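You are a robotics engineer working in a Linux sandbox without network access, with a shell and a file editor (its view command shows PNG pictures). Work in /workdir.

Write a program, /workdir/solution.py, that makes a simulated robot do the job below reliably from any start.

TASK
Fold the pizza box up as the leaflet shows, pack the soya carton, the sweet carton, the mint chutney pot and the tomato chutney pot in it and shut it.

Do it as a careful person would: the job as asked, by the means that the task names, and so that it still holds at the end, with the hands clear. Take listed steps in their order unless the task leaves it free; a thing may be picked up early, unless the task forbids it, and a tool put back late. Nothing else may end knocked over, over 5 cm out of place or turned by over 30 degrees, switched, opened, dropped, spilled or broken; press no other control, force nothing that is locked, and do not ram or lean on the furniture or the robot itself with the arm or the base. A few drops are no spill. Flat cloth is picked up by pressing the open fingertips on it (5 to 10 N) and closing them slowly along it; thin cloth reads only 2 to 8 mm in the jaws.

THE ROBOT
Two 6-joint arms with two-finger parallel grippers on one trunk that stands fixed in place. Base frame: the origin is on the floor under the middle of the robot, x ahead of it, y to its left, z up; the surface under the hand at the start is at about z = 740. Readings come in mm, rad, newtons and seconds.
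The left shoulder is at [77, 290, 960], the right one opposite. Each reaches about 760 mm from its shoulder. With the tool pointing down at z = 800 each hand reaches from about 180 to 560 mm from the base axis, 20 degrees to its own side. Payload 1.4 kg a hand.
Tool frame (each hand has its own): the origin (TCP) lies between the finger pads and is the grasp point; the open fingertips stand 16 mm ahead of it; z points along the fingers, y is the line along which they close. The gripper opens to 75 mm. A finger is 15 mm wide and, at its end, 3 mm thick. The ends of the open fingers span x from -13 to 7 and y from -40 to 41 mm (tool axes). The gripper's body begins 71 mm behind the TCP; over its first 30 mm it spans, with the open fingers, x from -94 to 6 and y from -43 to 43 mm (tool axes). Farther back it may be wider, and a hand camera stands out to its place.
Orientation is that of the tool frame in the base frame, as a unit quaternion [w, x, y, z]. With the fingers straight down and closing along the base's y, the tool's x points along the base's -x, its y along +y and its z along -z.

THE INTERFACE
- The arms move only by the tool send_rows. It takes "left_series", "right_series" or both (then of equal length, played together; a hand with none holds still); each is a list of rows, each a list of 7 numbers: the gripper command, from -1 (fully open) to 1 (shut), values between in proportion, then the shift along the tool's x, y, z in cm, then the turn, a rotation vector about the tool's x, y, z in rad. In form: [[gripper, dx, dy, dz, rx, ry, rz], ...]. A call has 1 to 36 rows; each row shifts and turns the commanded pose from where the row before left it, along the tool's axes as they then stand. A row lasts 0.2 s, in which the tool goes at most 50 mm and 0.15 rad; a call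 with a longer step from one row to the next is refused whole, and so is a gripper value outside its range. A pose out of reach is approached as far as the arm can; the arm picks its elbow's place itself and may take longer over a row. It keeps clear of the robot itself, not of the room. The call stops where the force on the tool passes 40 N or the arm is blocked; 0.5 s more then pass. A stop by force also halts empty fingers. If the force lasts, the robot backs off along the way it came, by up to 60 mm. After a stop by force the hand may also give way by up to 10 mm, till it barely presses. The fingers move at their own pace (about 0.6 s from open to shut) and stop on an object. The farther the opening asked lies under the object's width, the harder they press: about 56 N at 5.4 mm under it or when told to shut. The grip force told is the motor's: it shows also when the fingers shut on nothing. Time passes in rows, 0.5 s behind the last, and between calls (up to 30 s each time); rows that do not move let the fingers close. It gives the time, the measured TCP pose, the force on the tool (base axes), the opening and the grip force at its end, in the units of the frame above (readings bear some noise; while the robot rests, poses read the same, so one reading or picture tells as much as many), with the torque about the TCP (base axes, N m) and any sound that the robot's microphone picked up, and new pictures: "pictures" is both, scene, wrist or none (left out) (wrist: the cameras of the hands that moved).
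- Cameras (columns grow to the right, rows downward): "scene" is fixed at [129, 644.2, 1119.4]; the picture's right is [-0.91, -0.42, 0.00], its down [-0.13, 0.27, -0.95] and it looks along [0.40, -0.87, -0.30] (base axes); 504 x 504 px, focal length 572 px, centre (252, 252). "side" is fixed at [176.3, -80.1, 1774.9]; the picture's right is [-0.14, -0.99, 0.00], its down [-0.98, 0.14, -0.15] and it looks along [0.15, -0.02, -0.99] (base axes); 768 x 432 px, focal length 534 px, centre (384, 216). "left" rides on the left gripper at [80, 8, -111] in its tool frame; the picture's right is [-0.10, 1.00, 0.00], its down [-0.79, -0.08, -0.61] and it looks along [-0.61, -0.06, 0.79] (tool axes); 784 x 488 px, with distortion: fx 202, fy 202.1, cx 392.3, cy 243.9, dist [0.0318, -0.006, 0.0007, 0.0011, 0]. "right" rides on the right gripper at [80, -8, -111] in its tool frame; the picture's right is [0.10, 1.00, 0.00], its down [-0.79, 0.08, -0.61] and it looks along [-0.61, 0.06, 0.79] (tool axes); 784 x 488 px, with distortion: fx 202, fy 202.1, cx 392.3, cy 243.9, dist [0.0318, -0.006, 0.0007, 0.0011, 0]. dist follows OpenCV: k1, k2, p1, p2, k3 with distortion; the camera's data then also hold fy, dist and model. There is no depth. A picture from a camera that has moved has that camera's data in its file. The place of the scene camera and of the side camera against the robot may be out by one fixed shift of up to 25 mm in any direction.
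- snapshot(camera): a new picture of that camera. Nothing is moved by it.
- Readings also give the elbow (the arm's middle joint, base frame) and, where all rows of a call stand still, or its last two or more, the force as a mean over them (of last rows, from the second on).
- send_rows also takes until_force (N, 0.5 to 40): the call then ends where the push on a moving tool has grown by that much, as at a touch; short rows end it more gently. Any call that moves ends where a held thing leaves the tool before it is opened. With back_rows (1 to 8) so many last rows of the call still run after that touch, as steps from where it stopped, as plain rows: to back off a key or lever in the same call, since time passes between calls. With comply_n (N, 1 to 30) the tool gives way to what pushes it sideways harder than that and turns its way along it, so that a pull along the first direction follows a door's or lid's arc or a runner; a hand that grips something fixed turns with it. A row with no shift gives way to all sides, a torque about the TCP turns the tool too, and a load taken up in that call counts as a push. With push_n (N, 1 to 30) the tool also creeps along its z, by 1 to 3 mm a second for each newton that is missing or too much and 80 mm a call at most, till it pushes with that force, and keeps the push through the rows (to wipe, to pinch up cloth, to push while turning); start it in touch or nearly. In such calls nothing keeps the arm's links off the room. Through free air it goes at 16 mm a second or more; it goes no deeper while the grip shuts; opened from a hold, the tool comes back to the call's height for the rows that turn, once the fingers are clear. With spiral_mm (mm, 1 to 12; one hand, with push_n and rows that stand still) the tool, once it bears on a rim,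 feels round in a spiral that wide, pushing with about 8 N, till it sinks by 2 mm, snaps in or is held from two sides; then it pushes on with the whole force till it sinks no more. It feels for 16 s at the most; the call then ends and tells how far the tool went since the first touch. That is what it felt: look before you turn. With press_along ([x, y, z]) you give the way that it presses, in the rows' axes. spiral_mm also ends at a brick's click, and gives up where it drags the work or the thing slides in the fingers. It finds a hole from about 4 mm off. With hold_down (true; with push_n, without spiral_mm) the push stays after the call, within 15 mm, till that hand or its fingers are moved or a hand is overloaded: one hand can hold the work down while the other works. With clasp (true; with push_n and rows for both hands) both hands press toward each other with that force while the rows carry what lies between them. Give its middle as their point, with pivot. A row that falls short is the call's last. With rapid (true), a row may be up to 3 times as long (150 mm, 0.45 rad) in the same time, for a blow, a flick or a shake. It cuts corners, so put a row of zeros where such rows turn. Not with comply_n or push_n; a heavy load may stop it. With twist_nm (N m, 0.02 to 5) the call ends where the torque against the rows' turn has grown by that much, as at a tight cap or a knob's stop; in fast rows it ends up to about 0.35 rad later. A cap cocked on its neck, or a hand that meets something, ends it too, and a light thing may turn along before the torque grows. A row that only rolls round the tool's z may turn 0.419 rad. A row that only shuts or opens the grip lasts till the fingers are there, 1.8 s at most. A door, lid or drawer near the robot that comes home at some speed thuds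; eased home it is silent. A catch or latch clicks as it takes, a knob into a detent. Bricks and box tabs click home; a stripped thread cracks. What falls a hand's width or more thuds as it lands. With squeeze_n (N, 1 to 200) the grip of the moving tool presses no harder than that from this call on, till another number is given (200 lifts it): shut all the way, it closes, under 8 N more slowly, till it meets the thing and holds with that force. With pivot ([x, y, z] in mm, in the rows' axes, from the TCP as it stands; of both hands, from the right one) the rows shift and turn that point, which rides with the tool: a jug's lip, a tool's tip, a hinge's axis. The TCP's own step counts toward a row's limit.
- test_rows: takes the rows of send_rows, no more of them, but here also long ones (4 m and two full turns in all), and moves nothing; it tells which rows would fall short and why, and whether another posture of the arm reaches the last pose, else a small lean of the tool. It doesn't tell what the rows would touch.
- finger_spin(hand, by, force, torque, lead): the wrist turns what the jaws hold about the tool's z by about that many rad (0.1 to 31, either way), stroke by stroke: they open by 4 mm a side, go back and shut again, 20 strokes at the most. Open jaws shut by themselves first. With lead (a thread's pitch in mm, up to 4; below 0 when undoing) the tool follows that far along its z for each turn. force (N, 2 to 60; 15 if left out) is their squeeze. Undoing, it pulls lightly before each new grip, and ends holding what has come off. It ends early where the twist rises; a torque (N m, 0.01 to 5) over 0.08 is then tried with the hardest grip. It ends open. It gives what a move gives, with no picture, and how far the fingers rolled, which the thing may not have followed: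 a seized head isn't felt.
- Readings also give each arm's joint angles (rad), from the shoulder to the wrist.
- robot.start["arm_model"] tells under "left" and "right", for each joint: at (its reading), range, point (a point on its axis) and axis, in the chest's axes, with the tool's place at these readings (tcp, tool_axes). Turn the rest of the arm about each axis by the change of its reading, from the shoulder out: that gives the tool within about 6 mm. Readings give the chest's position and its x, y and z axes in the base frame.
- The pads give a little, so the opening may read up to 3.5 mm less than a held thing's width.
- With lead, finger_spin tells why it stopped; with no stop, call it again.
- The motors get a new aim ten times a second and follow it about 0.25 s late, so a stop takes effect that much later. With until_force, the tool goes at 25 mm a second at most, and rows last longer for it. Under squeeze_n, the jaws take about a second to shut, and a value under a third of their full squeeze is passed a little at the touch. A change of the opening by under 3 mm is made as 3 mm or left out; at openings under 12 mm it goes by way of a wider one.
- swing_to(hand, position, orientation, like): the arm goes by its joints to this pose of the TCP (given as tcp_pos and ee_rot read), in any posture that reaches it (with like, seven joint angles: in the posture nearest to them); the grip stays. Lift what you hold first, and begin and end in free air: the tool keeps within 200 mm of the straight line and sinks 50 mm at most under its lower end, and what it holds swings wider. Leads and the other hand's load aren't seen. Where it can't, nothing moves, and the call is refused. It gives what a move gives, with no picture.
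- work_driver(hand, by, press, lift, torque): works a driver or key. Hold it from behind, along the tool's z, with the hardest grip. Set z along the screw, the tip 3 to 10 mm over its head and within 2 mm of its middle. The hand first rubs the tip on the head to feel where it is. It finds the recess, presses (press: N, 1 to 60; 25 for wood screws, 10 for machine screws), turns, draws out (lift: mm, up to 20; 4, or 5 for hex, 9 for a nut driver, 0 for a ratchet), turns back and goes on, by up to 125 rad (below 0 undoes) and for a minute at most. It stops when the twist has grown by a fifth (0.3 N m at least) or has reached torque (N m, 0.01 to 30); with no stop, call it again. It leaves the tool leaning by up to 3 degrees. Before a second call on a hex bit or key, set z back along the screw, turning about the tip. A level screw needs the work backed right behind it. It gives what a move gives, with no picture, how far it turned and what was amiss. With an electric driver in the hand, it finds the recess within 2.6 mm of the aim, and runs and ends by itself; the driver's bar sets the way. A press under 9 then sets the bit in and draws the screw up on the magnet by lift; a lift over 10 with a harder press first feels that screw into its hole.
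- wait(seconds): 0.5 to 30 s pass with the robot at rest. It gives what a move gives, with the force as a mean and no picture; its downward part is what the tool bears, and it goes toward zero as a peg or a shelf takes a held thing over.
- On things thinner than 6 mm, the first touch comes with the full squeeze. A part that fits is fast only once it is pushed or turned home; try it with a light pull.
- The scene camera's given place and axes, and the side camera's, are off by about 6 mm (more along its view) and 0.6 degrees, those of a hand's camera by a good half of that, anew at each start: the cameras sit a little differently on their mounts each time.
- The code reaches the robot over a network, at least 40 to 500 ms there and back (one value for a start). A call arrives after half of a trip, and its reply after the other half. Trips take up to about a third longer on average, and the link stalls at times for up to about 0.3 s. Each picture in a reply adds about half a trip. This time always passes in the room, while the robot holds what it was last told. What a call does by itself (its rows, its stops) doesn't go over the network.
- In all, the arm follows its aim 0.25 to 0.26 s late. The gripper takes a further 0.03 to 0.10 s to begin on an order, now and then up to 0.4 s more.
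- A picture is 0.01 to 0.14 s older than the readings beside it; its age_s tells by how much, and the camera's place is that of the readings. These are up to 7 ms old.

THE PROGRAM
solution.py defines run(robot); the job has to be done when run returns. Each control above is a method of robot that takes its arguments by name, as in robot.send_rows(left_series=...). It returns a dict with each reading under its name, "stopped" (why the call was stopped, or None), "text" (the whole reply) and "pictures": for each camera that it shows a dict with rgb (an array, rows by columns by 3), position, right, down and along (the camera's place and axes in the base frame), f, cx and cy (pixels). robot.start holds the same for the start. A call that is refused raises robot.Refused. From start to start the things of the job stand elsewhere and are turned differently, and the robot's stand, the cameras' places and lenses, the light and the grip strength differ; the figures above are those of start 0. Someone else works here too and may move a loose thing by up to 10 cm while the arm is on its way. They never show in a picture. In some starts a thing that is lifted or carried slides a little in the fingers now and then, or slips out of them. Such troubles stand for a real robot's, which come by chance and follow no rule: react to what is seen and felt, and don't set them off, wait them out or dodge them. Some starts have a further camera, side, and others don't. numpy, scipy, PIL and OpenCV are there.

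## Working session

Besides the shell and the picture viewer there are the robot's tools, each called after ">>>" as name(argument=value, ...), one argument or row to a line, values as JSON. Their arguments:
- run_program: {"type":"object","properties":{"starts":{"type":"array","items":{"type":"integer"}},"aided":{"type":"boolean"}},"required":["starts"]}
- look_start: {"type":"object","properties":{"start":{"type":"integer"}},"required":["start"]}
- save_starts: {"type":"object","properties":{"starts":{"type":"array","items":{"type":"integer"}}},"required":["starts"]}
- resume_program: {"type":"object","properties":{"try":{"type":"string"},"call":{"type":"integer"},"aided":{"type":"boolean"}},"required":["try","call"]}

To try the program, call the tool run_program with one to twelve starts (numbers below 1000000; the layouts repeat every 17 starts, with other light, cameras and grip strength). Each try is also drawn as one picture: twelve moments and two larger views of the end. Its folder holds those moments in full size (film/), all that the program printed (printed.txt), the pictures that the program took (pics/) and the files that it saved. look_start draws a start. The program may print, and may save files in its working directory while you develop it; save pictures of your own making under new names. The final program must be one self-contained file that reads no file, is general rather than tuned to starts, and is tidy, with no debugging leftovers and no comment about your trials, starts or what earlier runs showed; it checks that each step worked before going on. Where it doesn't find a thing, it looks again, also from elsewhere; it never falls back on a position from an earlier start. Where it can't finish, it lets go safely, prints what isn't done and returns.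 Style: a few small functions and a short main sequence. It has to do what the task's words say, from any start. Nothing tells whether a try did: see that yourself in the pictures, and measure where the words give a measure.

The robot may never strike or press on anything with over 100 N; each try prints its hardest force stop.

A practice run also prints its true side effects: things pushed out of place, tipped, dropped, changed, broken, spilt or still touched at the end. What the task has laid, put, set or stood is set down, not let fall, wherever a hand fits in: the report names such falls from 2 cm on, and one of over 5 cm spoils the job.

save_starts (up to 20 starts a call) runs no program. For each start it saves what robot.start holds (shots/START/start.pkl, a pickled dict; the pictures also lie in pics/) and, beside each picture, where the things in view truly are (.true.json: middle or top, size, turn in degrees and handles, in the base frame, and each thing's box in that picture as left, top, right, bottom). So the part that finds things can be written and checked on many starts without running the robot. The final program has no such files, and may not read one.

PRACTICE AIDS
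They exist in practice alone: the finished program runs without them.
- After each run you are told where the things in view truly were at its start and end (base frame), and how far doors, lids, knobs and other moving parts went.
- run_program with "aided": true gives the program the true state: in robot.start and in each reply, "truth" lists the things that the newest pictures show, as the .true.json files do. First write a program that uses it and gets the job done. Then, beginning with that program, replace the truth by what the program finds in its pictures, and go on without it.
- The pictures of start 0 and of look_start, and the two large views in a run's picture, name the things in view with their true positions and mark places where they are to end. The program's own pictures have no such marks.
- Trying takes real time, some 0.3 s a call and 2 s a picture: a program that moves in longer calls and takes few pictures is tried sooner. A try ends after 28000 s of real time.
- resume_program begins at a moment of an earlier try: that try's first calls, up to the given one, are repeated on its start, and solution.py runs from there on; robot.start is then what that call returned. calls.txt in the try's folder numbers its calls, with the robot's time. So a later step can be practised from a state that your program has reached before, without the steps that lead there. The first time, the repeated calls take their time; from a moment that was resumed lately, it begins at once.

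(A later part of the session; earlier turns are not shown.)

>>> resume_program(
  try="111_start46",
  call=724,
  aided=true,
)

```text
start 46: the program ran to its end; ended at 1454 s after 85 calls; force stops 0; side effects: none; picture: runs/114_start46/film.png
truly, at the start (base frame, mm): pizza box middle [515.0, -134.0, 741.0], turned 162.0 degrees; soya carton middle [425.0, 301.0, 764.0], turned 63.0 degrees; pizza box inside top [515.0, -136.0, 743.0], turned 162.0 degrees; sweet carton middle [355.0, 337.0, 760.0], turned 63.0 degrees; mint chutney pot middle [561.0, 231.0, 763.0], turned 63.0 degrees; tomato chutney pot middle [495.0, 265.0, 763.0], turned 63.0 degrees; snack board middle [459.0, 284.0, 744.0], turned 63.0 degrees; pizza box right side middle [409.0, -100.0, 741.0], turned to 0.0 degrees (shut 90.0, open 0.0); pizza box right back ear middle [374.0, -211.0, 741.0], turned to 0.0 degrees (shut 90.0, open 0.0); pizza box right front ear middle [444.0, 12.0, 741.0], turned to -0.0 degrees (shut 90.0, open 0.0); pizza box right lid wing middle [349.0, -324.0, 741.0], turned to 0.0 degrees (shut 90.0, open 0.0); pizza box back wall middle [480.0, -245.0, 741.0], turned to -0.0 degrees (shut 90.0, open 0.0); pizza box front wall middle [550.0, -23.0, 741.0], turned to -0.0 degrees (shut 90.0, open 0.0); pizza box wall top middle [559.0, 4.0, 741.0], turned to -0.0 degrees (shut 90.0, open 0.0); pizza box inner wall middle [567.0, 31.0, 741.0], turned to 0.0 degrees (shut 90.0, open 0.0); pizza box lid middle [447.0, -352.0, 741.0], turned to 0.0 degrees (shut 90.0, open 0.0)
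truly, at the end (base frame, mm): pizza box middle [369.0, -95.0, 741.0], turned -178.0 degrees; soya carton middle [406.0, -124.0, 759.0], turned -93.0 degrees; pizza box inside top [369.0, -97.0, 743.0], turned -178.0 degrees; sweet carton middle [340.0, -149.0, 755.0], turned 2.0 degrees; mint chutney pot middle [358.0, -70.0, 758.0], turned 112.0 degrees; tomato chutney pot middle [321.0, -102.0, 758.0], turned -52.0 degrees; pizza box lid middle [369.0, -100.0, 788.0], turned to 91.7 degrees (shut 90.0, open 0.0); pizza box wall top middle [366.0, -7.0, 792.0], turned to 89.5 degrees (shut 90.0, open 0.0); pizza box right lid wing middle [287.0, -100.0, 769.0], turned to 87.9 degrees (shut 90.0, open 0.0); pizza box right side middle [283.0, -99.0, 767.0], turned to 89.4 degrees (shut 90.0, open 0.0); pizza box right front ear middle [309.0, -9.0, 767.0], turned to 89.6 degrees (shut 90.0, open 0.0); pizza box inner wall middle [366.0, -11.0, 767.0], turned to 89.7 degrees (shut 90.0, open 0.0); pizza box lid flap middle [366.0, -14.0, 764.0], turned to 88.6 degrees (shut 90.0, open 0.0); pizza box front wall middle [366.0, -4.0, 767.0], turned to 89.4 degrees (shut 90.0, open 0.0); pizza box right back ear middle [314.0, -186.0, 767.0], turned to 90.0 degrees (shut 90.0, open 0.0); pizza box back wall middle [373.0, -187.0, 767.0], turned to 90.5 degrees (shut 90.0, open 0.0)
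truly, parts that move: pizza box right side turns from 90 (shut) to 0 (open) degrees: 0 at the start, 0 to 89.4 on the way, 89.4 at the end; pizza box right back ear turns from 90 (shut) to 0 (open) degrees: 0 at the start, 0 to 90 on the way, 90 at the end; pizza box right front ear turns from 90 (shut) to 0 (open) degrees: -0 at the start, -0 to 90 on the way, 89.6 at the end; pizza box right lid wing turns from 90 (shut) to 0 (open) degrees: 0 at the start, 0 to 89.6 on the way, 87.9 at the end; pizza box back wall turns from 90 (shut) to 0 (open) degrees: -0 at the start, -0 to 90.5 on the way, 90.5 at the end; pizza box front wall turns from 90 (shut) to 0 (open) degrees: -0 at the start, -0 to 90.5 on the way, 89.4 at the end; pizza box wall top turns from 90 (shut) to 0 (open) degrees: -0 at the start, -0 to 91.2 on the way, 89.5 at the end; pizza box inner wall turns from 90 (shut) to 0 (open) degrees: 0 at the start, 0 to 90.2 on the way, 89.7 at the end
```

>>> resume_program(
  try="111_start36",
  call=689,
  aided=true,
)

```text
start 36: the program ran to its end; ended at 1773 s after 88 calls; force stops 0; side effects: none; picture: runs/115_start36/film.png
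truly, at the start (base frame, mm): pizza box middle [366.0, 5.0, 741.0], turned 162.0 degrees; soya carton middle [419.0, 304.0, 764.0], turned -80.0 degrees; pizza box inside top [366.0, 3.0, 743.0], turned 162.0 degrees; sweet carton middle [497.0, 318.0, 760.0], turned -80.0 degrees; mint chutney pot middle [268.0, 277.0, 763.0], turned -80.0 degrees; tomato chutney pot middle [342.0, 290.0, 763.0], turned -80.0 degrees; pizza box right side middle [260.0, 39.0, 741.0], turned to 0.0 degrees (shut 90.0, open 0.0); pizza box right back ear middle [224.0, -71.0, 741.0], turned to 0.0 degrees (shut 90.0, open 0.0); pizza box right front ear middle [296.0, 151.0, 741.0], turned to -0.0 degrees (shut 90.0, open 0.0); pizza box back wall middle [330.0, -106.0, 741.0], turned to -0.0 degrees (shut 90.0, open 0.0); pizza box front wall middle [402.0, 116.0, 741.0], turned to -0.0 degrees (shut 90.0, open 0.0); snack board middle [382.0, 297.0, 744.0], turned -80.0 degrees; pizza box wall top middle [411.0, 143.0, 741.0], turned to -0.0 degrees (shut 90.0, open 0.0); pizza box inner wall middle [420.0, 170.0, 741.0], turned to 0.0 degrees (shut 90.0, open 0.0); pizza box left side middle [472.0, -30.0, 741.0], turned to 0.0 degrees (shut 90.0, open 0.0); pizza box right lid wing middle [198.0, -184.0, 741.0], turned to 0.0 degrees (shut 90.0, open 0.0)
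truly, at the end (base frame, mm): pizza box middle [361.0, -93.0, 741.0], turned -177.0 degrees; soya carton middle [404.0, -115.0, 759.0], turned -86.0 degrees; pizza box inside top [361.0, -95.0, 743.0], turned -177.0 degrees; sweet carton middle [323.0, -105.0, 755.0], turned 2.0 degrees; mint chutney pot middle [318.0, -50.0, 758.0], turned -83.0 degrees; tomato chutney pot middle [344.0, -151.0, 758.0], turned 119.0 degrees; pizza box lid middle [361.0, -98.0, 788.0], turned to 92.0 degrees (shut 90.0, open 0.0); pizza box wall top middle [357.0, -5.0, 792.0], turned to 89.0 degrees (shut 90.0, open 0.0); pizza box right lid wing middle [278.0, -99.0, 769.0], turned to 87.9 degrees (shut 90.0, open 0.0); pizza box right side middle [274.0, -97.0, 767.0], turned to 89.6 degrees (shut 90.0, open 0.0); pizza box right front ear middle [299.0, -7.0, 767.0], turned to 89.6 degrees (shut 90.0, open 0.0); pizza box inner wall middle [357.0, -9.0, 767.0], turned to 90.1 degrees (shut 90.0, open 0.0); pizza box lid flap middle [357.0, -12.0, 765.0], turned to 88.2 degrees (shut 90.0, open 0.0); pizza box front wall middle [357.0, -1.0, 767.0], turned to 89.4 degrees (shut 90.0, open 0.0); pizza box right back ear middle [306.0, -184.0, 767.0], turned to 89.6 degrees (shut 90.0, open 0.0); pizza box back wall middle [365.0, -185.0, 767.0], turned to 90.0 degrees (shut 90.0, open 0.0)
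truly, parts that move: pizza box right side turns from 90 (shut) to 0 (open) degrees: 0 at the start, 0 to 89.7 on the way, 89.6 at the end; pizza box right back ear turns from 90 (shut) to 0 (open) degrees: 0 at the start, 0 to 89.6 on the way, 89.6 at the end; pizza box right front ear turns from 90 (shut) to 0 (open) degrees: -0 at the start, -0 to 90 on the way, 89.6 at the end; pizza box back wall turns from 90 (shut) to 0 (open) degrees: -0 at the start, -0 to 90 on the way, 90 at the end; pizza box front wall turns from 90 (shut) to 0 (open) degrees: -0 at the start, -0 to 90.5 on the way, 89.4 at the end; pizza box wall top turns from 90 (shut) to 0 (open) degrees: -0 at the start, -0 to 89.8 on the way, 89 at the end; pizza box inner wall turns from 90 (shut) to 0 (open) degrees: 0 at the start, 0 to 90.8 on the way, 90.1 at the end; pizza box left side turns from 90 (shut) to 0 (open) degrees: 0 at the start, 0 to 89.7 on the way, 89.7 at the end
```

```bash
cd /workdir; W=150 ./sm 114 | cut -c1-1800; X=measure W=130 ./sm 115 | cut -c1-1600; 
```

```text
114_start46
725 L back=59 w-=84|733 L be+=88 back=65 top=90 inner=89 lid=23 @373,-96,184|746 MISHAP a wing does not slip into the box be+=86 back=41 w-=79 s-=89 @384,-62,188|755 L back:46 lid:16 back=43 lid=19 @384,-60,187|757 L|772 L top=89 @371,-96,183|778 square 2 [-82 148 118] w-=90|780 squared [-80 149 179] w-=87|785 square 2 [82 148 117] w+=90 @369,-96,182|787 squared [80 147 185] w+=87|800 lid [0 -16 113] front=90 lid=60|801 horn [17 -78 44] front=89 lid=59 flap=96|802 lid [0 -29 71] lid=83 flap=103|803 horn out flap=95|804 pressed [1 -35 49] lid=92 flap=88 w-=88|809 shut? [389, 389] 0.037 91 88 be+=90 back=90 be-=90|809 measure soya None 0.13 T(406,-124,775,87 t0)|809 measure sweet None 0.02 T(340,-149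,767,2 t0)|809 measure mint None 0.00 T(358,-70,773,112 t0)|809 measure tomat None 0.06 T(321,-102,773,128 t0)|809 ==9 t1454|809 end t=1454|

115_start36
690 L|698 L top=89 inner=91 @361,-96,183|704 grasp 41 13 lean 14|707 over slid [0 -0 -5] 41 lean 14|711 down [-0 -0 0]|714 L|720 grasp 44 8 lean 18|723 over slid [-0 -0 -3] 44 lean 18|727 down [-1 0 0]|730 L|734 grasp 44 9 lean 30|737 over slid [-0 -2 -0] 44 lean 30|754 down [-0 -0 -0]|757 L|757 ==8 t1722|758 L|768 lid [-4 -20 119] w+=88 lid=58 w-=88|769 horn [16 -79 43] flap=95|770 lid [-5 -35 81] flap=104 lid=78|771 horn out flap=96 @361,-93,183|772 pressed [-2 -39 50] flap=88 lid=92|777 shut? [385, 385] 0.035 90 88 be+=90 back=90 be-=90|777 ==9 t1772|777 end t=1772|
```

```bash
cd /workdir && ./mk all
```

```text
(no output)
```

>>> run_program(
  starts=[48,49,50,51,52,55,58,61,62,64],
  aided=true,
)

```text
start 48: the program ran to its end; ended at 182 s after 65 calls; force stops 0; side effects: none; picture: runs/116_start48/film.png
truly, at the start (base frame, mm): pizza box middle [427.0, -91.0, 742.0], turned -151.0 degrees; soya carton middle [456.0, 227.0, 764.0], turned -108.0 degrees; pizza box inside top [427.0, -92.0, 743.0], turned -151.0 degrees; sweet carton middle [531.0, 202.0, 760.0], turned -108.0 degrees; mint chutney pot middle [310.0, 276.0, 763.0], turned -108.0 degrees; tomato chutney pot middle [382.0, 252.0, 763.0], turned -108.0 degrees; pizza box right front ear middle [272.0, -43.0, 742.0], turned to 0.0 degrees (shut 90.0, open 0.0); pizza box front wall middle [369.0, 11.0, 742.0], turned to -0.0 degrees (shut 90.0, open 0.0); pizza box right side middle [329.0, -146.0, 742.0], turned to 0.1 degrees (shut 90.0, open 0.0); pizza box wall top middle [355.0, 36.0, 742.0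], turned to 0.0 degrees (shut 90.0, open 0.0); pizza box inner wall middle [342.0, 60.0, 742.0], turned to 0.0 degrees (shut 90.0, open 0.0); snack board middle [420.0, 239.0, 744.0], turned -108.0 degrees; pizza box left front ear middle [466.0, 66.0, 742.0], turned to -0.0 degrees (shut 90.0, open 0.0); pizza box right back ear middle [386.0, -247.0, 742.0], turned to -0.0 degrees (shut 90.0, open 0.0); pizza box left side middle [524.0, -36.0, 742.0], turned to -0.0 degrees (shut 90.0, open 0.0); pizza box back wall middle [484.0, -192.0, 742.0], turned to 0.6 degrees (shut 90.0, open 0.0)
truly, at the end (base frame, mm): pizza box middle [428.0, -106.0, 742.0], turned -148.0 degrees; soya carton middle [456.0, 227.0, 764.0], turned -108.0 degrees; pizza box inside top [429.0, -107.0, 743.0], turned -148.0 degrees; sweet carton middle [531.0, 202.0, 760.0], turned -108.0 degrees; mint chutney pot middle [310.0, 276.0, 763.0], turned -108.0 degrees; tomato chutney pot middle [382.0, 252.0, 763.0], turned -108.0 degrees; pizza box back wall middle [489.0, -205.0, 742.0], turned to 0.4 degrees (shut 90.0, open 0.0); pizza box right back ear middle [394.0, -263.0, 742.0], turned to 0.0 degrees (shut 90.0, open 0.0); pizza box right side middle [333.0, -164.0, 742.0], turned to 0.1 degrees (shut 90.0, open 0.0); pizza box lid middle [548.0, -300.0, 743.0], turned to 0.1 degrees (shut 90.0, open 0.0); pizza box right lid wing middle [463.0, -356.0, 743.0], turned to -0.0 degrees (shut 90.0, open 0.0); pizza box left back ear middle [584.0, -146.0, 742.0], turned to -0.0 degrees (shut 90.0, open 0.0); pizza box left side middle [523.0, -47.0, 742.0], turned to -0.0 degrees (shut 90.0, open 0.0); pizza box left lid wing middle [636.0, -249.0, 743.0], turned to 0.1 degrees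 (shut 90.0, open 0.0); pizza box front wall middle [366.0, -6.0, 742.0], turned to 0.5 degrees (shut 90.0, open 0.0); pizza box right front ear middle [271.0, -64.0, 742.0], turned to 1.3 degrees (shut 90.0, open 0.0)
truly, parts that move: pizza box right front ear turns from 90 (shut) to 0 (open) degrees: 0 at the start, 0 to 1.3 on the way, 1.3 at the end; pizza box front wall turns from 90 (shut) to 0 (open) degrees: -0 at the start, -0 to 0.5 on the way, 0.5 at the end; pizza box right side turns from 90 (shut) to 0 (open) degrees: 0.1 at the start, 0.1 to 0.1 on the way, 0.1 at the end; pizza box wall top turns from 90 (shut) to 0 (open) degrees: 0 at the start, -0.1 to 0 on the way, -0.1 at the end; pizza box inner wall turns from 90 (shut) to 0 (open) degrees: 0 at the start, 0 to 0 on the way, 0 at the end; pizza box left front ear turns from 90 (shut) to 0 (open) degrees: -0 at the start, -0 to -0 on the way, -0 at the end; pizza box right back ear turns from 90 (shut) to 0 (open) degrees: -0 at the start, -0 to -0 on the way, 0 at the end; pizza box left side turns from 90 (shut) to 0 (open) degrees: -0 at the start, -0.1 to -0 on the way, -0 at the end

start 49: the program ran to its end; ended at 167 s after 58 calls; force stops 0; side effects: none; picture: runs/116_start49/film.png
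truly, at the start (base frame, mm): pizza box middle [478.0, -81.0, 742.0], turned -168.0 degrees; soya carton middle [466.0, 235.0, 764.0], turned -86.0 degrees; pizza box inside top [479.0, -83.0, 743.0], turned -168.0 degrees; sweet carton middle [545.0, 240.0, 760.0], turned -86.0 degrees; mint chutney pot middle [314.0, 224.0, 763.0], turned -86.0 degrees; tomato chutney pot middle [389.0, 229.0, 763.0], turned -86.0 degrees; pizza box right side middle [369.0, -104.0, 742.0], turned to 0.1 degrees (shut 90.0, open 0.0); pizza box right front ear middle [345.0, 11.0, 742.0], turned to 0.0 degrees (shut 90.0, open 0.0); pizza box right back ear middle [393.0, -218.0, 742.0], turned to -0.0 degrees (shut 90.0, open 0.0); snack board middle [429.0, 232.0, 744.0], turned -86.0 degrees; pizza box front wall middle [454.0, 33.0, 742.0], turned to -0.0 degrees (shut 90.0, open 0.0); pizza box wall top middle [448.0, 61.0, 742.0], turned to -0.0 degrees (shut 90.0, open 0.0); pizza box inner wall middle [443.0, 88.0, 742.0], turned to -0.0 degrees (shut 90.0, open 0.0); pizza box back wall middle [503.0, -195.0, 742.0], turned to 0.1 degrees (shut 90.0, open 0.0); pizza box right lid wing middle [427.0, -328.0, 742.0], turned to -0.0 degrees (shut 90.0, open 0.0); pizza box left side middle [588.0, -58.0, 742.0], turned to -0.0 degrees (shut 90.0, open 0.0)
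truly, at the end (base frame, mm): pizza box middle [444.0, -128.0, 742.0], turned -162.0 degrees; soya carton middle [466.0, 235.0, 764.0], turned -86.0 degrees; pizza box inside top [445.0, -130.0, 743.0], turned -162.0 degrees; sweet carton middle [545.0, 240.0, 760.0], turned -86.0 degrees; mint chutney pot middle [314.0, 224.0, 763.0], turned -86.0 degrees; tomato chutney pot middle [389.0, 229.0, 763.0], turned -86.0 degrees; pizza box back wall middle [480.0, -239.0, 742.0], turned to 0.2 degrees (shut 90.0, open 0.0); pizza box right side middle [338.0, -162.0, 742.0], turned to 0.2 degrees (shut 90.0, open 0.0); pizza box right back ear middle [373.0, -273.0, 742.0], turned to -0.0 degrees (shut 90.0, open 0.0); pizza box left side middle [551.0, -94.0, 742.0], turned to -0.0 degrees (shut 90.0, open 0.0); pizza box left back ear middle [586.0, -205.0, 742.0], turned to -0.0 degrees (shut 90.0, open 0.0); pizza box front wall middle [409.0, -17.0, 742.0], turned to 0.0 degrees (shut 90.0, open 0.0); pizza box lid middle [513.0, -346.0, 742.0], turned to -0.3 degrees (shut 90.0, open 0.0); pizza box right front ear middle [302.0, -50.0, 742.0], turned to 0.3 degrees (shut 90.0, open 0.0); pizza box wall top middle [400.0, 10.0, 742.0], turned to 0.1 degrees (shut 90.0, open 0.0); pizza box right lid wing middle [418.0, -379.0, 742.0], turned to -0.0 degrees (shut 90.0, open 0.0)
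truly, parts that move: pizza box right side turns from 90 (shut) to 0 (open) degrees: 0.1 at the start, 0.1 to 0.2 on the way, 0.2 at the end; pizza box right front ear turns from 90 (shut) to 0 (open) degrees: 0 at the start, 0 to 0.3 on the way, 0.3 at the end; pizza box right back ear turns from 90 (shut) to 0 (open) degrees: -0 at the start, -0 to -0 on the way, -0 at the end; pizza box front wall turns from 90 (shut) to 0 (open) degrees: -0 at the start, -0 to -0 on the way, 0 at the end; pizza box wall top turns from 90 (shut) to 0 (open) degrees: -0 at the start, -0 to 0.1 on the way, 0.1 at the end; pizza box inner wall turns from 90 (shut) to 0 (open) degrees: -0 at the start, -0 to 0.1 on the way, 0.1 at the end; pizza box back wall turns from 90 (shut) to 0 (open) degrees: 0.1 at the start, 0.1 to 0.4 on the way, 0.2 at the end; pizza box right lid wing turns from 90 (shut) to 0 (open) degrees: -0 at the start, -0 to -0 on the way, -0 at the end

start 50: the program ran to its end; ended at 1054 s after 549 calls; force stops 0; side effects: none; picture: runs/116_start50/film.png
truly, at the start (base frame, mm): pizza box middle [329.0, -75.0, 741.0], turned -177.0 degrees; soya carton middle [413.0, 296.0, 764.0], turned 156.0 degrees; pizza box inside top [330.0, -77.0, 743.0], turned -177.0 degrees; sweet carton middle [381.0, 224.0, 760.0], turned 156.0 degrees; mint chutney pot middle [476.0, 436.0, 763.0], turned 156.0 degrees; tomato chutney pot middle [445.0, 367.0, 763.0], turned 156.0 degrees; pizza box front wall middle [324.0, 42.0, 741.0], turned to -0.0 degrees (shut 90.0, open 0.0); pizza box right front ear middle [213.0, 37.0, 741.0], turned to -0.0 degrees (shut 90.0, open 0.0); pizza box right side middle [218.0, -80.0, 741.0], turned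 to 0.0 degrees (shut 90.0, open 0.0); pizza box wall top middle [323.0, 70.0, 741.0], turned to -0.0 degrees (shut 90.0, open 0.0); pizza box inner wall middle [322.0, 98.0, 741.0], turned to 0.0 degrees (shut 90.0, open 0.0); pizza box left front ear middle [436.0, 47.0, 741.0], turned to -0.0 degrees (shut 90.0, open 0.0); pizza box left side middle [441.0, -70.0, 741.0], turned to 0.0 degrees (shut 90.0, open 0.0); pizza box back wall middle [335.0, -192.0, 741.0], turned to -0.0 degrees (shut 90.0, open 0.0); pizza box right back ear middle [223.0, -196.0, 741.0], turned to 0.0 degrees (shut 90.0, open 0.0); pizza box left back ear middle [446.0, -186.0, 741.0], turned to 0.0 degrees (shut 90.0, open 0.0)
truly, at the end (base frame, mm): pizza box middle [384.0, -91.0, 741.0], turned -174.0 degrees; soya carton middle [417.0, -78.0, 759.0], turned 95.0 degrees; pizza box inside top [384.0, -92.0, 743.0], turned -174.0 degrees; sweet carton middle [351.0, -102.0, 755.0], turned -174.0 degrees; mint chutney pot middle [343.0, -48.0, 758.0], turned 34.0 degrees; tomato chutney pot middle [372.0, -150.0, 758.0], turned -3.0 degrees; pizza box lid middle [385.0, -95.0, 788.0], turned to 91.7 degrees (shut 90.0, open 0.0); pizza box wall top middle [375.0, -3.0, 792.0], turned to 89.3 degrees (shut 90.0, open 0.0); pizza box right lid wing middle [302.0, -101.0, 769.0], turned to 87.9 degrees (shut 90.0, open 0.0); pizza box right side middle [298.0, -99.0, 767.0], turned to 89.4 degrees (shut 90.0, open 0.0); pizza box right front ear middle [318.0, -8.0, 767.0], turned to 89.6 degrees (shut 90.0, open 0.0); pizza box inner wall middle [376.0, -6.0, 767.0], turned to 89.9 degrees (shut 90.0, open 0.0); pizza box lid flap middle [376.0, -10.0, 764.0], turned to 88.6 degrees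 (shut 90.0, open 0.0); pizza box front wall middle [375.0, 1.0, 767.0], turned to 89.4 degrees (shut 90.0, open 0.0); pizza box right back ear middle [334.0, -184.0, 767.0], turned to 90.0 degrees (shut 90.0, open 0.0); pizza box left front ear middle [433.0, 3.0, 767.0], turned to 89.6 degrees (shut 90.0, open 0.0)
truly, parts that move: pizza box front wall turns from 90 (shut) to 0 (open) degrees: -0 at the start, -0 to 90.6 on the way, 89.4 at the end; pizza box right front ear turns from 90 (shut) to 0 (open) degrees: -0 at the start, -6.5 to 154.5 on the way, 89.6 at the end; pizza box right side turns from 90 (shut) to 0 (open) degrees: 0 at the start, 0 to 138.2 on the way, 89.4 at the end; pizza box wall top turns from 90 (shut) to 0 (open) degrees: -0 at the start, -0 to 98.2 on the way, 89.3 at the end; pizza box inner wall turns from 90 (shut) to 0 (open) degrees: 0 at the start, 0 to 110.2 on the way, 89.9 at the end; pizza box left front ear turns from 90 (shut) to 0 (open) degrees: -0 at the start, -12.1 to 172 on the way, 89.6 at the end; pizza box left side turns from 90 (shut) to 0 (open) degrees: 0 at the start, 0 to 140.5 on the way, 89.2 at the end; pizza box back wall turns from 90 (shut) to 0 (open) degrees: -0 at the start, -1.7 to 90.4 on the way, 90.4 at the end

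start 51: the program ran to its end; ended at 1127 s after 582 calls; force stops 0; side effects: none; picture: runs/116_start51/film.png
truly, at the start (base frame, mm): pizza box middle [365.0, -182.0, 741.0], turned -157.0 degrees; soya carton middle [414.0, 111.0, 764.0], turned -84.0 degrees; pizza box inside top [366.0, -183.0, 743.0], turned -157.0 degrees; sweet carton middle [493.0, 119.0, 760.0], turned -84.0 degrees; mint chutney pot middle [262.0, 96.0, 763.0], turned -84.0 degrees; tomato chutney pot middle [337.0, 103.0, 763.0], turned -84.0 degrees; pizza box front wall middle [320.0, -74.0, 741.0], turned to -0.0 degrees (shut 90.0, open 0.0); snack board middle [377.0, 107.0, 744.0], turned -84.0 degrees; pizza box wall top middle [309.0, -48.0, 741.0], turned to 0.0 degrees (shut 90.0, open 0.0); pizza box inner wall middle [299.0, -22.0, 741.0], turned to 0.0 degrees (shut 90.0, open 0.0); pizza box right front ear middle [217.0, -116.0, 742.0], turned to 0.0 degrees (shut 90.0, open 0.0); pizza box right side middle [262.0, -225.0, 741.0], turned to 0.0 degrees (shut 90.0, open 0.0); pizza box left front ear middle [423.0, -30.0, 742.0], turned to -0.0 degrees (shut 90.0, open 0.0); pizza box left side middle [468.0, -139.0, 742.0], turned to -0.0 degrees (shut 90.0, open 0.0); pizza box back wall middle [410.0, -289.0, 742.0], turned to 0.3 degrees (shut 90.0, open 0.0); pizza box right back ear middle [307.0, -332.0, 742.0], turned to 0.0 degrees (shut 90.0, open 0.0)
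truly, at the end (base frame, mm): pizza box middle [361.0, -92.0, 741.0], turned -175.0 degrees; soya carton middle [395.0, -81.0, 759.0], turned -85.0 degrees; pizza box inside top [361.0, -94.0, 743.0], turned -175.0 degrees; sweet carton middle [323.0, -106.0, 755.0], turned 5.0 degrees; mint chutney pot middle [317.0, -48.0, 758.0], turned -86.0 degrees; tomato chutney pot middle [347.0, -151.0, 758.0], turned -93.0 degrees; pizza box lid middle [361.0, -97.0, 791.0], turned to 90.2 degrees (shut 90.0, open 0.0); pizza box wall top middle [353.0, -4.0, 792.0], turned to 88.4 degrees (shut 90.0, open 0.0); pizza box right lid wing middle [279.0, -101.0, 771.0], turned to 87.8 degrees (shut 90.0, open 0.0); pizza box right side middle [274.0, -100.0, 767.0], turned to 89.2 degrees (shut 90.0, open 0.0); pizza box right front ear middle [295.0, -9.0, 767.0], turned to 89.6 degrees (shut 90.0, open 0.0); pizza box lid flap middle [353.0, -11.0, 769.0], turned to 90.1 degrees (shut 90.0, open 0.0); pizza box inner wall middle [353.0, -8.0, 767.0], turned to 90.8 degrees (shut 90.0, open 0.0); pizza box front wall middle [352.0, 0.0, 767.0], turned to 89.4 degrees (shut 90.0, open 0.0); pizza box right back ear middle [310.0, -185.0, 767.0], turned to 89.8 degrees (shut 90.0, open 0.0); pizza box back wall middle [369.0, -183.0, 767.0], turned to 90.3 degrees (shut 90.0, open 0.0)
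truly, parts that move: pizza box front wall turns from 90 (shut) to 0 (open) degrees: -0 at the start, -0.1 to 90.9 on the way, 89.4 at the end; pizza box wall top turns from 90 (shut) to 0 (open) degrees: 0 at the start, 0 to 98.3 on the way, 88.4 at the end; pizza box inner wall turns from 90 (shut) to 0 (open) degrees: 0 at the start, 0 to 108.6 on the way, 90.8 at the end; pizza box right front ear turns from 90 (shut) to 0 (open) degrees: 0 at the start, -11.5 to 159.9 on the way, 89.6 at the end; pizza box right side turns from 90 (shut) to 0 (open) degrees: 0 at the start, 0 to 140.5 on the way, 89.2 at the end; pizza box left front ear turns from 90 (shut) to 0 (open) degrees: -0 at the start, -12.1 to 172 on the way, 89.6 at the end; pizza box left side turns from 90 (shut) to 0 (open) degrees: -0 at the start, -0 to 140.5 on the way, 89.2 at the end; pizza box back wall turns from 90 (shut) to 0 (open) degrees: 0.3 at the start, -0.4 to 90.3 on the way, 90.3 at the end

start 52: the program ran to its end; ended at 1070 s after 559 calls; force stops 1, the hardest at 40 N; side effects: none; picture: runs/116_start52/film.png
truly, at the start (base frame, mm): pizza box middle [392.0, -124.0, 741.0], turned -151.0 degrees; soya carton middle [434.0, 197.0, 764.0], turned -94.0 degrees; pizza box inside top [393.0, -125.0, 743.0], turned -151.0 degrees; sweet carton middle [513.0, 191.0, 760.0], turned -94.0 degrees; mint chutney pot middle [281.0, 206.0, 763.0], turned -94.0 degrees; tomato chutney pot middle [356.0, 202.0, 763.0], turned -94.0 degrees; pizza box front wall middle [336.0, -22.0, 741.0], turned to -0.0 degrees (shut 90.0, open 0.0); pizza box wall top middle [322.0, 3.0, 741.0], turned to 0.0 degrees (shut 90.0, open 0.0); pizza box right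 front ear middle [238.0, -76.0, 741.0], turned to -0.0 degrees (shut 90.0, open 0.0); snack board middle [396.0, 199.0, 744.0], turned -94.0 degrees; pizza box right side middle [295.0, -178.0, 741.0], turned to -0.0 degrees (shut 90.0, open 0.0); pizza box inner wall middle [308.0, 27.0, 741.0], turned to 0.0 degrees (shut 90.0, open 0.0); pizza box left front ear middle [433.0, 33.0, 741.0], turned to -0.0 degrees (shut 90.0, open 0.0); pizza box left side middle [490.0, -70.0, 741.0], turned to 0.0 degrees (shut 90.0, open 0.0); pizza box back wall middle [449.0, -226.0, 741.0], turned to -0.0 degrees (shut 90.0, open 0.0); pizza box right back ear middle [352.0, -280.0, 741.0], turned to 0.0 degrees (shut 90.0, open 0.0)
truly, at the end (base frame, mm): pizza box middle [369.0, -96.0, 741.0], turned -178.0 degrees; soya carton middle [407.0, -83.0, 759.0], turned -88.0 degrees; pizza box inside top [369.0, -98.0, 743.0], turned -178.0 degrees; sweet carton middle [332.0, -104.0, 755.0], turned 2.0 degrees; mint chutney pot middle [331.0, -50.0, 758.0], turned -97.0 degrees; tomato chutney pot middle [354.0, -156.0, 758.0], turned -108.0 degrees; pizza box lid middle [370.0, -101.0, 788.0], turned to 91.8 degrees (shut 90.0, open 0.0); pizza box wall top middle [366.0, -8.0, 792.0], turned to 89.5 degrees (shut 90.0, open 0.0); pizza box right lid wing middle [287.0, -102.0, 769.0], turned to 87.9 degrees (shut 90.0, open 0.0); pizza box right side middle [283.0, -100.0, 767.0], turned to 89.4 degrees (shut 90.0, open 0.0); pizza box right front ear middle [308.0, -10.0, 767.0], turned to 89.6 degrees (shut 90.0, open 0.0); pizza box inner wall middle [366.0, -12.0, 767.0], turned to 89.7 degrees (shut 90.0, open 0.0); pizza box lid flap middle [366.0, -15.0, 764.0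], turned to 88.4 degrees (shut 90.0, open 0.0); pizza box front wall middle [366.0, -5.0, 767.0], turned to 89.4 degrees (shut 90.0, open 0.0); pizza box right back ear middle [314.0, -187.0, 767.0], turned to 89.8 degrees (shut 90.0, open 0.0); pizza box left front ear middle [423.0, -6.0, 767.0], turned to 89.6 degrees (shut 90.0, open 0.0)
truly, parts that move: pizza box front wall turns from 90 (shut) to 0 (open) degrees: -0 at the start, -0 to 90.9 on the way, 89.4 at the end; pizza box wall top turns from 90 (shut) to 0 (open) degrees: 0 at the start, 0 to 98.4 on the way, 89.5 at the end; pizza box right front ear turns from 90 (shut) to 0 (open) degrees: -0 at the start, -7.1 to 158.4 on the way, 89.6 at the end; pizza box right side turns from 90 (shut) to 0 (open) degrees: -0 at the start, -0 to 138.6 on the way, 89.4 at the end; pizza box inner wall turns from 90 (shut) to 0 (open) degrees: 0 at the start, 0 to 110.4 on the way, 89.7 at the end; pizza box left front ear turns from 90 (shut) to 0 (open) degrees: -0 at the start, -13.1 to 168.3 on the way, 89.6 at the end; pizza box left side turns from 90 (shut) to 0 (open) degrees: 0 at the start, 0 to 141.1 on the way, 89.4 at the end; pizza box back wall turns from 90 (shut) to 0 (open) degrees: -0 at the start, -0.9 to 90.3 on the way, 90.3 at the end

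start 55: the program ran to its end; ended at 1447 s after 687 calls; force stops 0; side effects: none; picture: runs/116_start55/film.png
truly, at the start (base frame, mm): pizza box middle [415.0, -174.0, 741.0], turned -176.0 degrees; soya carton middle [332.0, 220.0, 764.0], turned 2.0 degrees; pizza box inside top [415.0, -175.0, 743.0], turned -176.0 degrees; sweet carton middle [329.0, 299.0, 760.0], turned 2.0 degrees; mint chutney pot middle [339.0, 67.0, 763.0], turned 2.0 degrees; tomato chutney pot middle [336.0, 142.0, 763.0], turned 2.0 degrees; snack board middle [334.0, 182.0, 744.0], turned 2.0 degrees; pizza box right side middle [304.0, -181.0, 741.0], turned to 0.0 degrees (shut 90.0, open 0.0); pizza box right front ear middle [296.0, -64.0, 741.0], turned to -0.0 degrees (shut 90.0, open 0.0); pizza box front wall middle [407.0, -57.0, 741.0], turned to -0.0 degrees (shut 90.0, open 0.0); pizza box wall top middle [406.0, -29.0, 741.0], turned to -0.0 degrees (shut 90.0, open 0.0); pizza box inner wall middle [404.0, -1.0, 741.0], turned to 0.0 degrees (shut 90.0, open 0.0); pizza box right back ear middle [312.0, -297.0, 741.0], turned to 0.0 degrees (shut 90.0, open 0.0); pizza box back wall middle [423.0, -290.0, 741.0], turned to -0.0 degrees (shut 90.0, open 0.0); pizza box left side middle [527.0, -166.0, 741.0], turned to 0.0 degrees (shut 90.0, open 0.0); pizza box left front ear middle [519.0, -49.0, 741.0], turned to -0.0 degrees (shut 90.0, open 0.0)
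truly, at the end (base frame, mm): pizza box middle [371.0, -102.0, 741.0], turned -180.0 degrees; soya carton middle [405.0, -83.0, 759.0], turned -87.0 degrees; pizza box inside top [371.0, -104.0, 743.0], turned -180.0 degrees; sweet carton middle [337.0, -104.0, 755.0], turned 10.0 degrees; mint chutney pot middle [332.0, -52.0, 764.0], turned 1.0 degrees; tomato chutney pot middle [355.0, -151.0, 764.0], turned -11.0 degrees; pizza box wall top middle [370.0, -13.0, 792.0], turned to 89.6 degrees (shut 90.0, open 0.0); pizza box inner wall middle [370.0, -17.0, 767.0], turned to 89.6 degrees (shut 90.0, open 0.0); pizza box front wall middle [370.0, -10.0, 767.0], turned to 89.4 degrees (shut 90.0, open 0.0); pizza box right front ear middle [313.0, -14.0, 767.0], turned to 89.6 degrees (shut 90.0, open 0.0); pizza box left front ear middle [428.0, -13.0, 767.0], turned to 89.6 degrees (shut 90.0, open 0.0); pizza box lid flap middle [373.0, -397.0, 844.0], turned to 78.9 degrees (shut 90.0, open 0.0); pizza box right side middle [284.0, -103.0, 767.0], turned to 89.1 degrees (shut 90.0, open 0.0); pizza box left side middle [458.0, -101.0, 767.0], turned to 89.4 degrees (shut 90.0, open 0.0); pizza box right lid wing middle [289.0, -317.0, 812.0], turned to 85.8 degrees (shut 90.0, open 0.0); pizza box left back ear middle [430.0, -188.0, 767.0], turned to 92.9 degrees (shut 90.0, open 0.0)
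truly, parts that move: pizza box right side turns from 90 (shut) to 0 (open) degrees: 0 at the start, 0 to 140.5 on the way, 89.1 at the end; pizza box right front ear turns from 90 (shut) to 0 (open) degrees: -0 at the start, -12 to 152.5 on the way, 89.6 at the end; pizza box front wall turns from 90 (shut) to 0 (open) degrees: -0 at the start, -0 to 90.7 on the way, 89.4 at the end; pizza box wall top turns from 90 (shut) to 0 (open) degrees: -0 at the start, -0 to 98.3 on the way, 89.6 at the end; pizza box inner wall turns from 90 (shut) to 0 (open) degrees: 0 at the start, 0 to 109 on the way, 89.6 at the end; pizza box right back ear turns from 90 (shut) to 0 (open) degrees: 0 at the start, -12 to 155 on the way, 82.8 at the end; pizza box back wall turns from 90 (shut) to 0 (open) degrees: -0 at the start, -0.1 to 22.7 on the way, 22.7 at the end; pizza box left side turns from 90 (shut) to 0 (open) degrees: 0 at the start, 0 to 139.4 on the way, 89.4 at the end

start 58: the program ran to its end; ended at 1197 s after 664 calls; force stops 1, the hardest at 40 N; side effects: none; picture: runs/116_start58/film.png
truly, at the start (base frame, mm): pizza box middle [480.0, -217.0, 741.0], turned 163.0 degrees; soya carton middle [484.0, 93.0, 764.0], turned -85.0 degrees; pizza box inside top [479.0, -219.0, 743.0], turned 163.0 degrees; sweet carton middle [563.0, 100.0, 760.0], turned -85.0 degrees; mint chutney pot middle [332.0, 79.0, 763.0], turned -85.0 degrees; tomato chutney pot middle [406.0, 85.0, 763.0], turned -85.0 degrees; pizza box right side middle [373.0, -185.0, 741.0], turned to 0.0 degrees (shut 90.0, open 0.0); pizza box right back ear middle [339.0, -296.0, 741.0], turned to 0.0 degrees (shut 90.0, open 0.0); pizza box right front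 ear middle [407.0, -72.0, 741.0], turned to -0.0 degrees (shut 90.0, open 0.0); pizza box back wall middle [446.0, -329.0, 741.0], turned to -0.0 degrees (shut 90.0, open 0.0); pizza box right lid wing middle [315.0, -409.0, 741.0], turned to 0.0 degrees (shut 90.0, open 0.0); pizza box front wall middle [513.0, -105.0, 741.0], turned to -0.0 degrees (shut 90.0, open 0.0); pizza box wall top middle [522.0, -78.0, 741.0], turned to -0.0 degrees (shut 90.0, open 0.0); pizza box lid middle [414.0, -436.0, 741.0], turned to 0.0 degrees (shut 90.0, open 0.0); pizza box inner wall middle [530.0, -51.0, 741.0], turned to 0.0 degrees (shut 90.0, open 0.0); pizza box left side middle [586.0, -249.0, 741.0], turned to 0.0 degrees (shut 90.0, open 0.0)
truly, at the end (base frame, mm): pizza box middle [365.0, -94.0, 741.0], turned -174.0 degrees; soya carton middle [400.0, -77.0, 759.0], turned -84.0 degrees; pizza box inside top [365.0, -96.0, 743.0], turned -174.0 degrees; sweet carton middle [332.0, -104.0, 755.0], turned 6.0 degrees; mint chutney pot middle [323.0, -53.0, 758.0], turned -116.0 degrees; tomato chutney pot middle [352.0, -153.0, 758.0], turned -94.0 degrees; pizza box lid middle [365.0, -100.0, 788.0], turned to 92.4 degrees (shut 90.0, open 0.0); pizza box wall top middle [355.0, -6.0, 792.0], turned to 90.2 degrees (shut 90.0, open 0.0); pizza box right lid wing middle [283.0, -106.0, 769.0], turned to 87.9 degrees (shut 90.0, open 0.0); pizza box right side middle [279.0, -104.0, 767.0], turned to 89.4 degrees (shut 90.0, open 0.0); pizza box right front ear middle [298.0, -13.0, 767.0], turned to 89.6 degrees (shut 90.0, open 0.0); pizza box inner wall middle [356.0, -10.0, 767.0], turned to 89.0 degrees (shut 90.0, open 0.0); pizza box lid flap middle [356.0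, -14.0, 764.0], turned to 87.7 degrees (shut 90.0, open 0.0); pizza box front wall middle [355.0, -3.0, 767.0], turned to 89.4 degrees (shut 90.0, open 0.0); pizza box right back ear middle [316.0, -189.0, 767.0], turned to 89.6 degrees (shut 90.0, open 0.0); pizza box left front ear middle [413.0, 0.0, 767.0], turned to 89.6 degrees (shut 90.0, open 0.0)
truly, parts that move: pizza box right side turns from 90 (shut) to 0 (open) degrees: 0 at the start, 0 to 139.6 on the way, 89.4 at the end; pizza box right back ear turns from 90 (shut) to 0 (open) degrees: 0 at the start, -10 to 163.2 on the way, 89.6 at the end; pizza box right front ear turns from 90 (shut) to 0 (open) degrees: -0 at the start, -10 to 160.5 on the way, 89.6 at the end; pizza box back wall turns from 90 (shut) to 0 (open) degrees: -0 at the start, -0.5 to 89.8 on the way, 89.8 at the end; pizza box right lid wing turns from 90 (shut) to 0 (open) degrees: 0 at the start, 0 to 172 on the way, 87.9 at the end; pizza box front wall turns from 90 (shut) to 0 (open) degrees: -0 at the start, -0 to 91 on the way, 89.4 at the end; pizza box wall top turns from 90 (shut) to 0 (open) degrees: -0 at the start, -0 to 98.4 on the way, 90.2 at the end; pizza box lid turns from 90 (shut) to 0 (open) degrees: 0 at the start, 0 to 92.4 on the way, 92.4 at the end

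start 61: the program ran to its end; ended at 1279 s after 666 calls; force stops 1, the hardest at 40 N; side effects: none; picture: runs/116_start61/film.png
truly, at the start (base frame, mm): pizza box middle [432.0, -262.0, 741.0], turned 174.0 degrees; soya carton middle [418.0, 85.0, 764.0], turned -94.0 degrees; pizza box inside top [432.0, -264.0, 743.0], turned 174.0 degrees; sweet carton middle [497.0, 80.0, 760.0], turned -94.0 degrees; mint chutney pot middle [266.0, 95.0, 763.0], turned -94.0 degrees; tomato chutney pot middle [341.0, 90.0, 763.0], turned -94.0 degrees; snack board middle [380.0, 88.0, 744.0], turned -94.0 degrees; pizza box right front ear middle [334.0, -134.0, 741.0], turned to -0.0 degrees (shut 90.0, open 0.0); pizza box right side middle [321.0, -251.0, 741.0], turned to 0.0 degrees (shut 90.0, open 0.0); pizza box inner wall middle [451.0, -90.0, 741.0], turned to 0.0 degrees (shut 90.0, open 0.0); pizza box front wall middle [445.0, -146.0, 741.0], turned to -0.0 degrees (shut 90.0, open 0.0); pizza box wall top middle [448.0, -118.0, 741.0], turned to -0.0 degrees (shut 90.0, open 0.0); pizza box right back ear middle [309.0, -366.0, 741.0], turned to 0.0 degrees (shut 90.0, open 0.0); pizza box back wall middle [420.0, -379.0, 741.0], turned to -0.0 degrees (shut 90.0, open 0.0); pizza box left front ear middle [556.0, -157.0, 741.0], turned to -0.0 degrees (shut 90.0, open 0.0); pizza box left side middle [543.0, -274.0, 741.0], turned to 0.0 degrees (shut 90.0, open 0.0)
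truly, at the end (base frame, mm): pizza box middle [369.0, -85.0, 741.0], turned -174.0 degrees; soya carton middle [403.0, -70.0, 759.0], turned -83.0 degrees; pizza box inside top [369.0, -87.0, 743.0], turned -174.0 degrees; sweet carton middle [334.0, -98.0, 755.0], turned 6.0 degrees; mint chutney pot middle [327.0, -43.0, 758.0], turned -94.0 degrees; tomato chutney pot middle [356.0, -152.0, 758.0], turned -105.0 degrees; pizza box lid middle [369.0, -89.0, 788.0], turned to 91.7 degrees (shut 90.0, open 0.0); pizza box wall top middle [359.0, 3.0, 792.0], turned to 90.6 degrees (shut 90.0, open 0.0); pizza box right lid wing middle [287.0, -96.0, 769.0], turned to 87.9 degrees (shut 90.0, open 0.0); pizza box right side middle [283.0, -95.0, 767.0], turned to 89.4 degrees (shut 90.0, open 0.0); pizza box right front ear middle [302.0, -3.0, 767.0], turned to 89.6 degrees (shut 90.0, open 0.0); pizza box inner wall middle [359.0, -1.0, 767.0], turned to 88.6 degrees (shut 90.0, open 0.0); pizza box lid flap middle [360.0, -4.0, 764.0], turned to 88.6 degrees (shut 90.0, open 0.0); pizza box front wall middle [359.0, 6.0, 767.0], turned to 89.4 degrees (shut 90.0, open 0.0); pizza box right back ear middle [320.0, -179.0, 767.0], turned to 90.0 degrees (shut 90.0, open 0.0); pizza box back wall middle [379.0, -176.0, 767.0], turned to 90.5 degrees (shut 90.0, open 0.0)
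truly, parts that move: pizza box right front ear turns from 90 (shut) to 0 (open) degrees: -0 at the start, -12.4 to 153.3 on the way, 89.6 at the end; pizza box right side turns from 90 (shut) to 0 (open) degrees: 0 at the start, 0 to 140.8 on the way, 89.4 at the end; pizza box inner wall turns from 90 (shut) to 0 (open) degrees: 0 at the start, 0 to 109 on the way, 88.6 at the end; pizza box front wall turns from 90 (shut) to 0 (open) degrees: -0 at the start, -0 to 90.8 on the way, 89.4 at the end; pizza box wall top turns from 90 (shut) to 0 (open) degrees: -0 at the start, -0 to 98.4 on the way, 90.6 at the end; pizza box right back ear turns from 90 (shut) to 0 (open) degrees: 0 at the start, -12.4 to 161.7 on the way, 90 at the end; pizza box back wall turns from 90 (shut) to 0 (open) degrees: -0 at the start, -0.8 to 90.5 on the way, 90.5 at the end; pizza box left front ear turns from 90 (shut) to 0 (open) degrees: -0 at the start, -13.2 to 170.9 on the way, 89.6 at the end

start 62: the program ran to its end; ended at 1139 s after 655 calls; force stops 0; side effects: none; picture: runs/116_start62/film.png
truly, at the start (base frame, mm): pizza box middle [470.0, -151.0, 741.0], turned 162.0 degrees; soya carton middle [472.0, 148.0, 764.0], turned -75.0 degrees; pizza box inside top [469.0, -153.0, 743.0], turned 162.0 degrees; sweet carton middle [548.0, 168.0, 760.0], turned -75.0 degrees; mint chutney pot middle [324.0, 108.0, 763.0], turned -75.0 degrees; tomato chutney pot middle [397.0, 128.0, 763.0], turned -75.0 degrees; pizza box right side middle [364.0, -117.0, 741.0], turned to 0.0 degrees (shut 90.0, open 0.0); pizza box right back ear middle [328.0, -227.0, 741.0], turned to 0.0 degrees (shut 90.0, open 0.0); snack board middle [435.0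, 138.0, 744.0], turned -75.0 degrees; pizza box right front ear middle [400.0, -5.0, 741.0], turned to -0.0 degrees (shut 90.0, open 0.0); pizza box back wall middle [433.0, -262.0, 741.0], turned to -0.0 degrees (shut 90.0, open 0.0); pizza box front wall middle [506.0, -40.0, 741.0], turned to -0.0 degrees (shut 90.0, open 0.0); pizza box right lid wing middle [301.0, -340.0, 741.0], turned to 0.0 degrees (shut 90.0, open 0.0); pizza box wall top middle [515.0, -14.0, 741.0], turned to -0.0 degrees (shut 90.0, open 0.0); pizza box inner wall middle [524.0, 13.0, 741.0], turned to 0.0 degrees (shut 90.0, open 0.0); pizza box lid middle [399.0, -368.0, 741.0], turned to 0.0 degrees (shut 90.0, open 0.0)
truly, at the end (base frame, mm): pizza box middle [378.0, -93.0, 741.0], turned -176.0 degrees; soya carton middle [411.0, -81.0, 759.0], turned -86.0 degrees; pizza box inside top [378.0, -95.0, 743.0], turned -176.0 degrees; sweet carton middle [346.0, -110.0, 755.0], turned 4.0 degrees; mint chutney pot middle [335.0, -50.0, 758.0], turned -76.0 degrees; tomato chutney pot middle [362.0, -152.0, 758.0], turned 156.0 degrees; pizza box lid middle [378.0, -98.0, 791.0], turned to 90.1 degrees (shut 90.0, open 0.0); pizza box wall top middle [371.0, -5.0, 792.0], turned to 87.6 degrees (shut 90.0, open 0.0); pizza box right lid wing middle [295.0, -101.0, 771.0], turned to 87.8 degrees (shut 90.0, open 0.0); pizza box right side middle [291.0, -100.0, 767.0], turned to 89.2 degrees (shut 90.0, open 0.0); pizza box right front ear middle [313.0, -9.0, 767.0], turned to 89.6 degrees (shut 90.0, open 0.0); pizza box lid flap middle [371.0, -12.0, 769.0], turned to 90.2 degrees (shut 90.0, open 0.0); pizza box inner wall middle [371.0, -8.0, 767.0], turned to 91.5 degrees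 (shut 90.0, open 0.0); pizza box front wall middle [371.0, -1.0, 767.0], turned to 89.4 degrees (shut 90.0, open 0.0); pizza box right back ear middle [326.0, -185.0, 767.0], turned to 89.9 degrees (shut 90.0, open 0.0); pizza box back wall middle [385.0, -184.0, 767.0], turned to 90.4 degrees (shut 90.0, open 0.0)
truly, parts that move: pizza box right side turns from 90 (shut) to 0 (open) degrees: 0 at the start, 0 to 142.2 on the way, 89.2 at the end; pizza box right back ear turns from 90 (shut) to 0 (open) degrees: 0 at the start, -16.3 to 152 on the way, 89.9 at the end; pizza box right front ear turns from 90 (shut) to 0 (open) degrees: -0 at the start, -16.4 to 160.7 on the way, 89.6 at the end; pizza box back wall turns from 90 (shut) to 0 (open) degrees: -0 at the start, -0.6 to 90.4 on the way, 90.4 at the end; pizza box front wall turns from 90 (shut) to 0 (open) degrees: -0 at the start, -0 to 91 on the way, 89.4 at the end; pizza box right lid wing turns from 90 (shut) to 0 (open) degrees: 0 at the start, 0 to 172 on the way, 87.8 at the end; pizza box wall top turns from 90 (shut) to 0 (open) degrees: -0 at the start, -0 to 98.3 on the way, 87.6 at the end; pizza box inner wall turns from 90 (shut) to 0 (open) degrees: 0 at the start, 0 to 108.6 on the way, 91.5 at the end

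start 64: the program ran to its end; ended at 1589 s after 881 calls; force stops 1, the hardest at 40 N; side effects: snack box lid is still touched; snack box roll is still touched; picture: runs/116_start64/film.png
truly, at the start (base frame, mm): pizza box middle [392.0, -180.0, 741.0], turned -172.0 degrees; soya carton middle [381.0, 186.0, 764.0], turned -101.0 degrees; pizza box inside top [393.0, -182.0, 743.0], turned -172.0 degrees; sweet carton middle [459.0, 171.0, 760.0], turned -101.0 degrees; mint chutney pot middle [231.0, 216.0, 763.0], turned -101.0 degrees; tomato chutney pot middle [305.0, 201.0, 763.0], turned -101.0 degrees; snack board middle [344.0, 194.0, 744.0], turned -101.0 degrees; pizza box right front ear middle [266.0, -79.0, 741.0], turned to -0.0 degrees (shut 90.0, open 0.0); pizza box right side middle [282.0, -195.0, 741.0], turned to 0.0 degrees (shut 90.0, open 0.0); pizza box inner wall middle [369.0, -8.0, 741.0], turned to 0.0 degrees (shut 90.0, open 0.0); pizza box front wall middle [376.0, -64.0, 741.0], turned to -0.0 degrees (shut 90.0, open 0.0); pizza box wall top middle [373.0, -36.0, 741.0], turned to -0.0 degrees (shut 90.0, open 0.0); pizza box right back ear middle [298.0, -310.0, 741.0], turned to 0.0 degrees (shut 90.0, open 0.0); pizza box leaflet middle [655.0, 137.0, 873.0], turned -86.0 degrees; pizza box left front ear middle [487.0, -48.0, 741.0], turned to -0.0 degrees (shut 90.0, open 0.0); pizza box back wall middle [409.0, -296.0, 741.0], turned to -0.0 degrees (shut 90.0, open 0.0)
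truly, at the end (base frame, mm): pizza box middle [372.0, -41.0, 741.0], turned -175.0 degrees; soya carton middle [407.0, -44.0, 759.0], turned -85.0 degrees; pizza box inside top [372.0, -43.0, 743.0], turned -175.0 degrees; sweet carton middle [341.0, -83.0, 755.0], turned 23.0 degrees; mint chutney pot middle [310.0, -49.0, 758.0], turned 136.0 degrees; tomato chutney pot middle [373.0, -115.0, 758.0], turned -122.0 degrees; pizza box lid flap middle [384.0, -184.0, 941.0], turned to 74.5 degrees (shut 90.0, open 0.0); pizza box inner wall middle [365.0, 43.0, 767.0], turned to 87.0 degrees (shut 90.0, open 0.0); pizza box wall top middle [365.0, 47.0, 791.0], turned to 92.2 degrees (shut 90.0, open 0.0); pizza box front wall middle [364.0, 50.0, 767.0], turned to 89.4 degrees (shut 90.0, open 0.0); pizza box right front ear middle [307.0, 42.0, 767.0], turned to 89.6 degrees (shut 90.0, open 0.0); pizza box right side middle [286.0, -48.0, 767.0], turned to 89.5 degrees (shut 90.0, open 0.0); pizza box left front ear middle [422.0, 52.0, 767.0], turned to 89.6 degrees (shut 90.0, open 0.0); pizza box lid middle [385.0, -191.0, 848.0], turned to 57.4 degrees (shut 90.0, open 0.0); pizza box right lid wing middle [301.0, -179.0, 854.0], turned to 88.5 degrees (shut 90.0, open 0.0); pizza box left side middle [458.0, -34.0, 767.0], turned to 89.8 degrees (shut 90.0, open 0.0)
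truly, parts that move: pizza box right front ear turns from 90 (shut) to 0 (open) degrees: -0 at the start, -12.3 to 154.9 on the way, 89.6 at the end; pizza box right side turns from 90 (shut) to 0 (open) degrees: 0 at the start, 0 to 140.7 on the way, 89.5 at the end; pizza box inner wall turns from 90 (shut) to 0 (open) degrees: 0 at the start, 0 to 109.2 on the way, 87 at the end; pizza box front wall turns from 90 (shut) to 0 (open) degrees: -0 at the start, -0 to 90.8 on the way, 89.4 at the end; pizza box wall top turns from 90 (shut) to 0 (open) degrees: -0 at the start, -0 to 98.3 on the way, 92.2 at the end; pizza box right back ear turns from 90 (shut) to 0 (open) degrees: 0 at the start, -12.3 to 152.8 on the way, 79.1 at the end; pizza box left front ear turns from 90 (shut) to 0 (open) degrees: -0 at the start, -17.3 to 171.7 on the way, 89.6 at the end; pizza box back wall turns from 90 (shut) to 0 (open) degrees: -0 at the start, -0.4 to 43.9 on the way, 16.6 at the end
```

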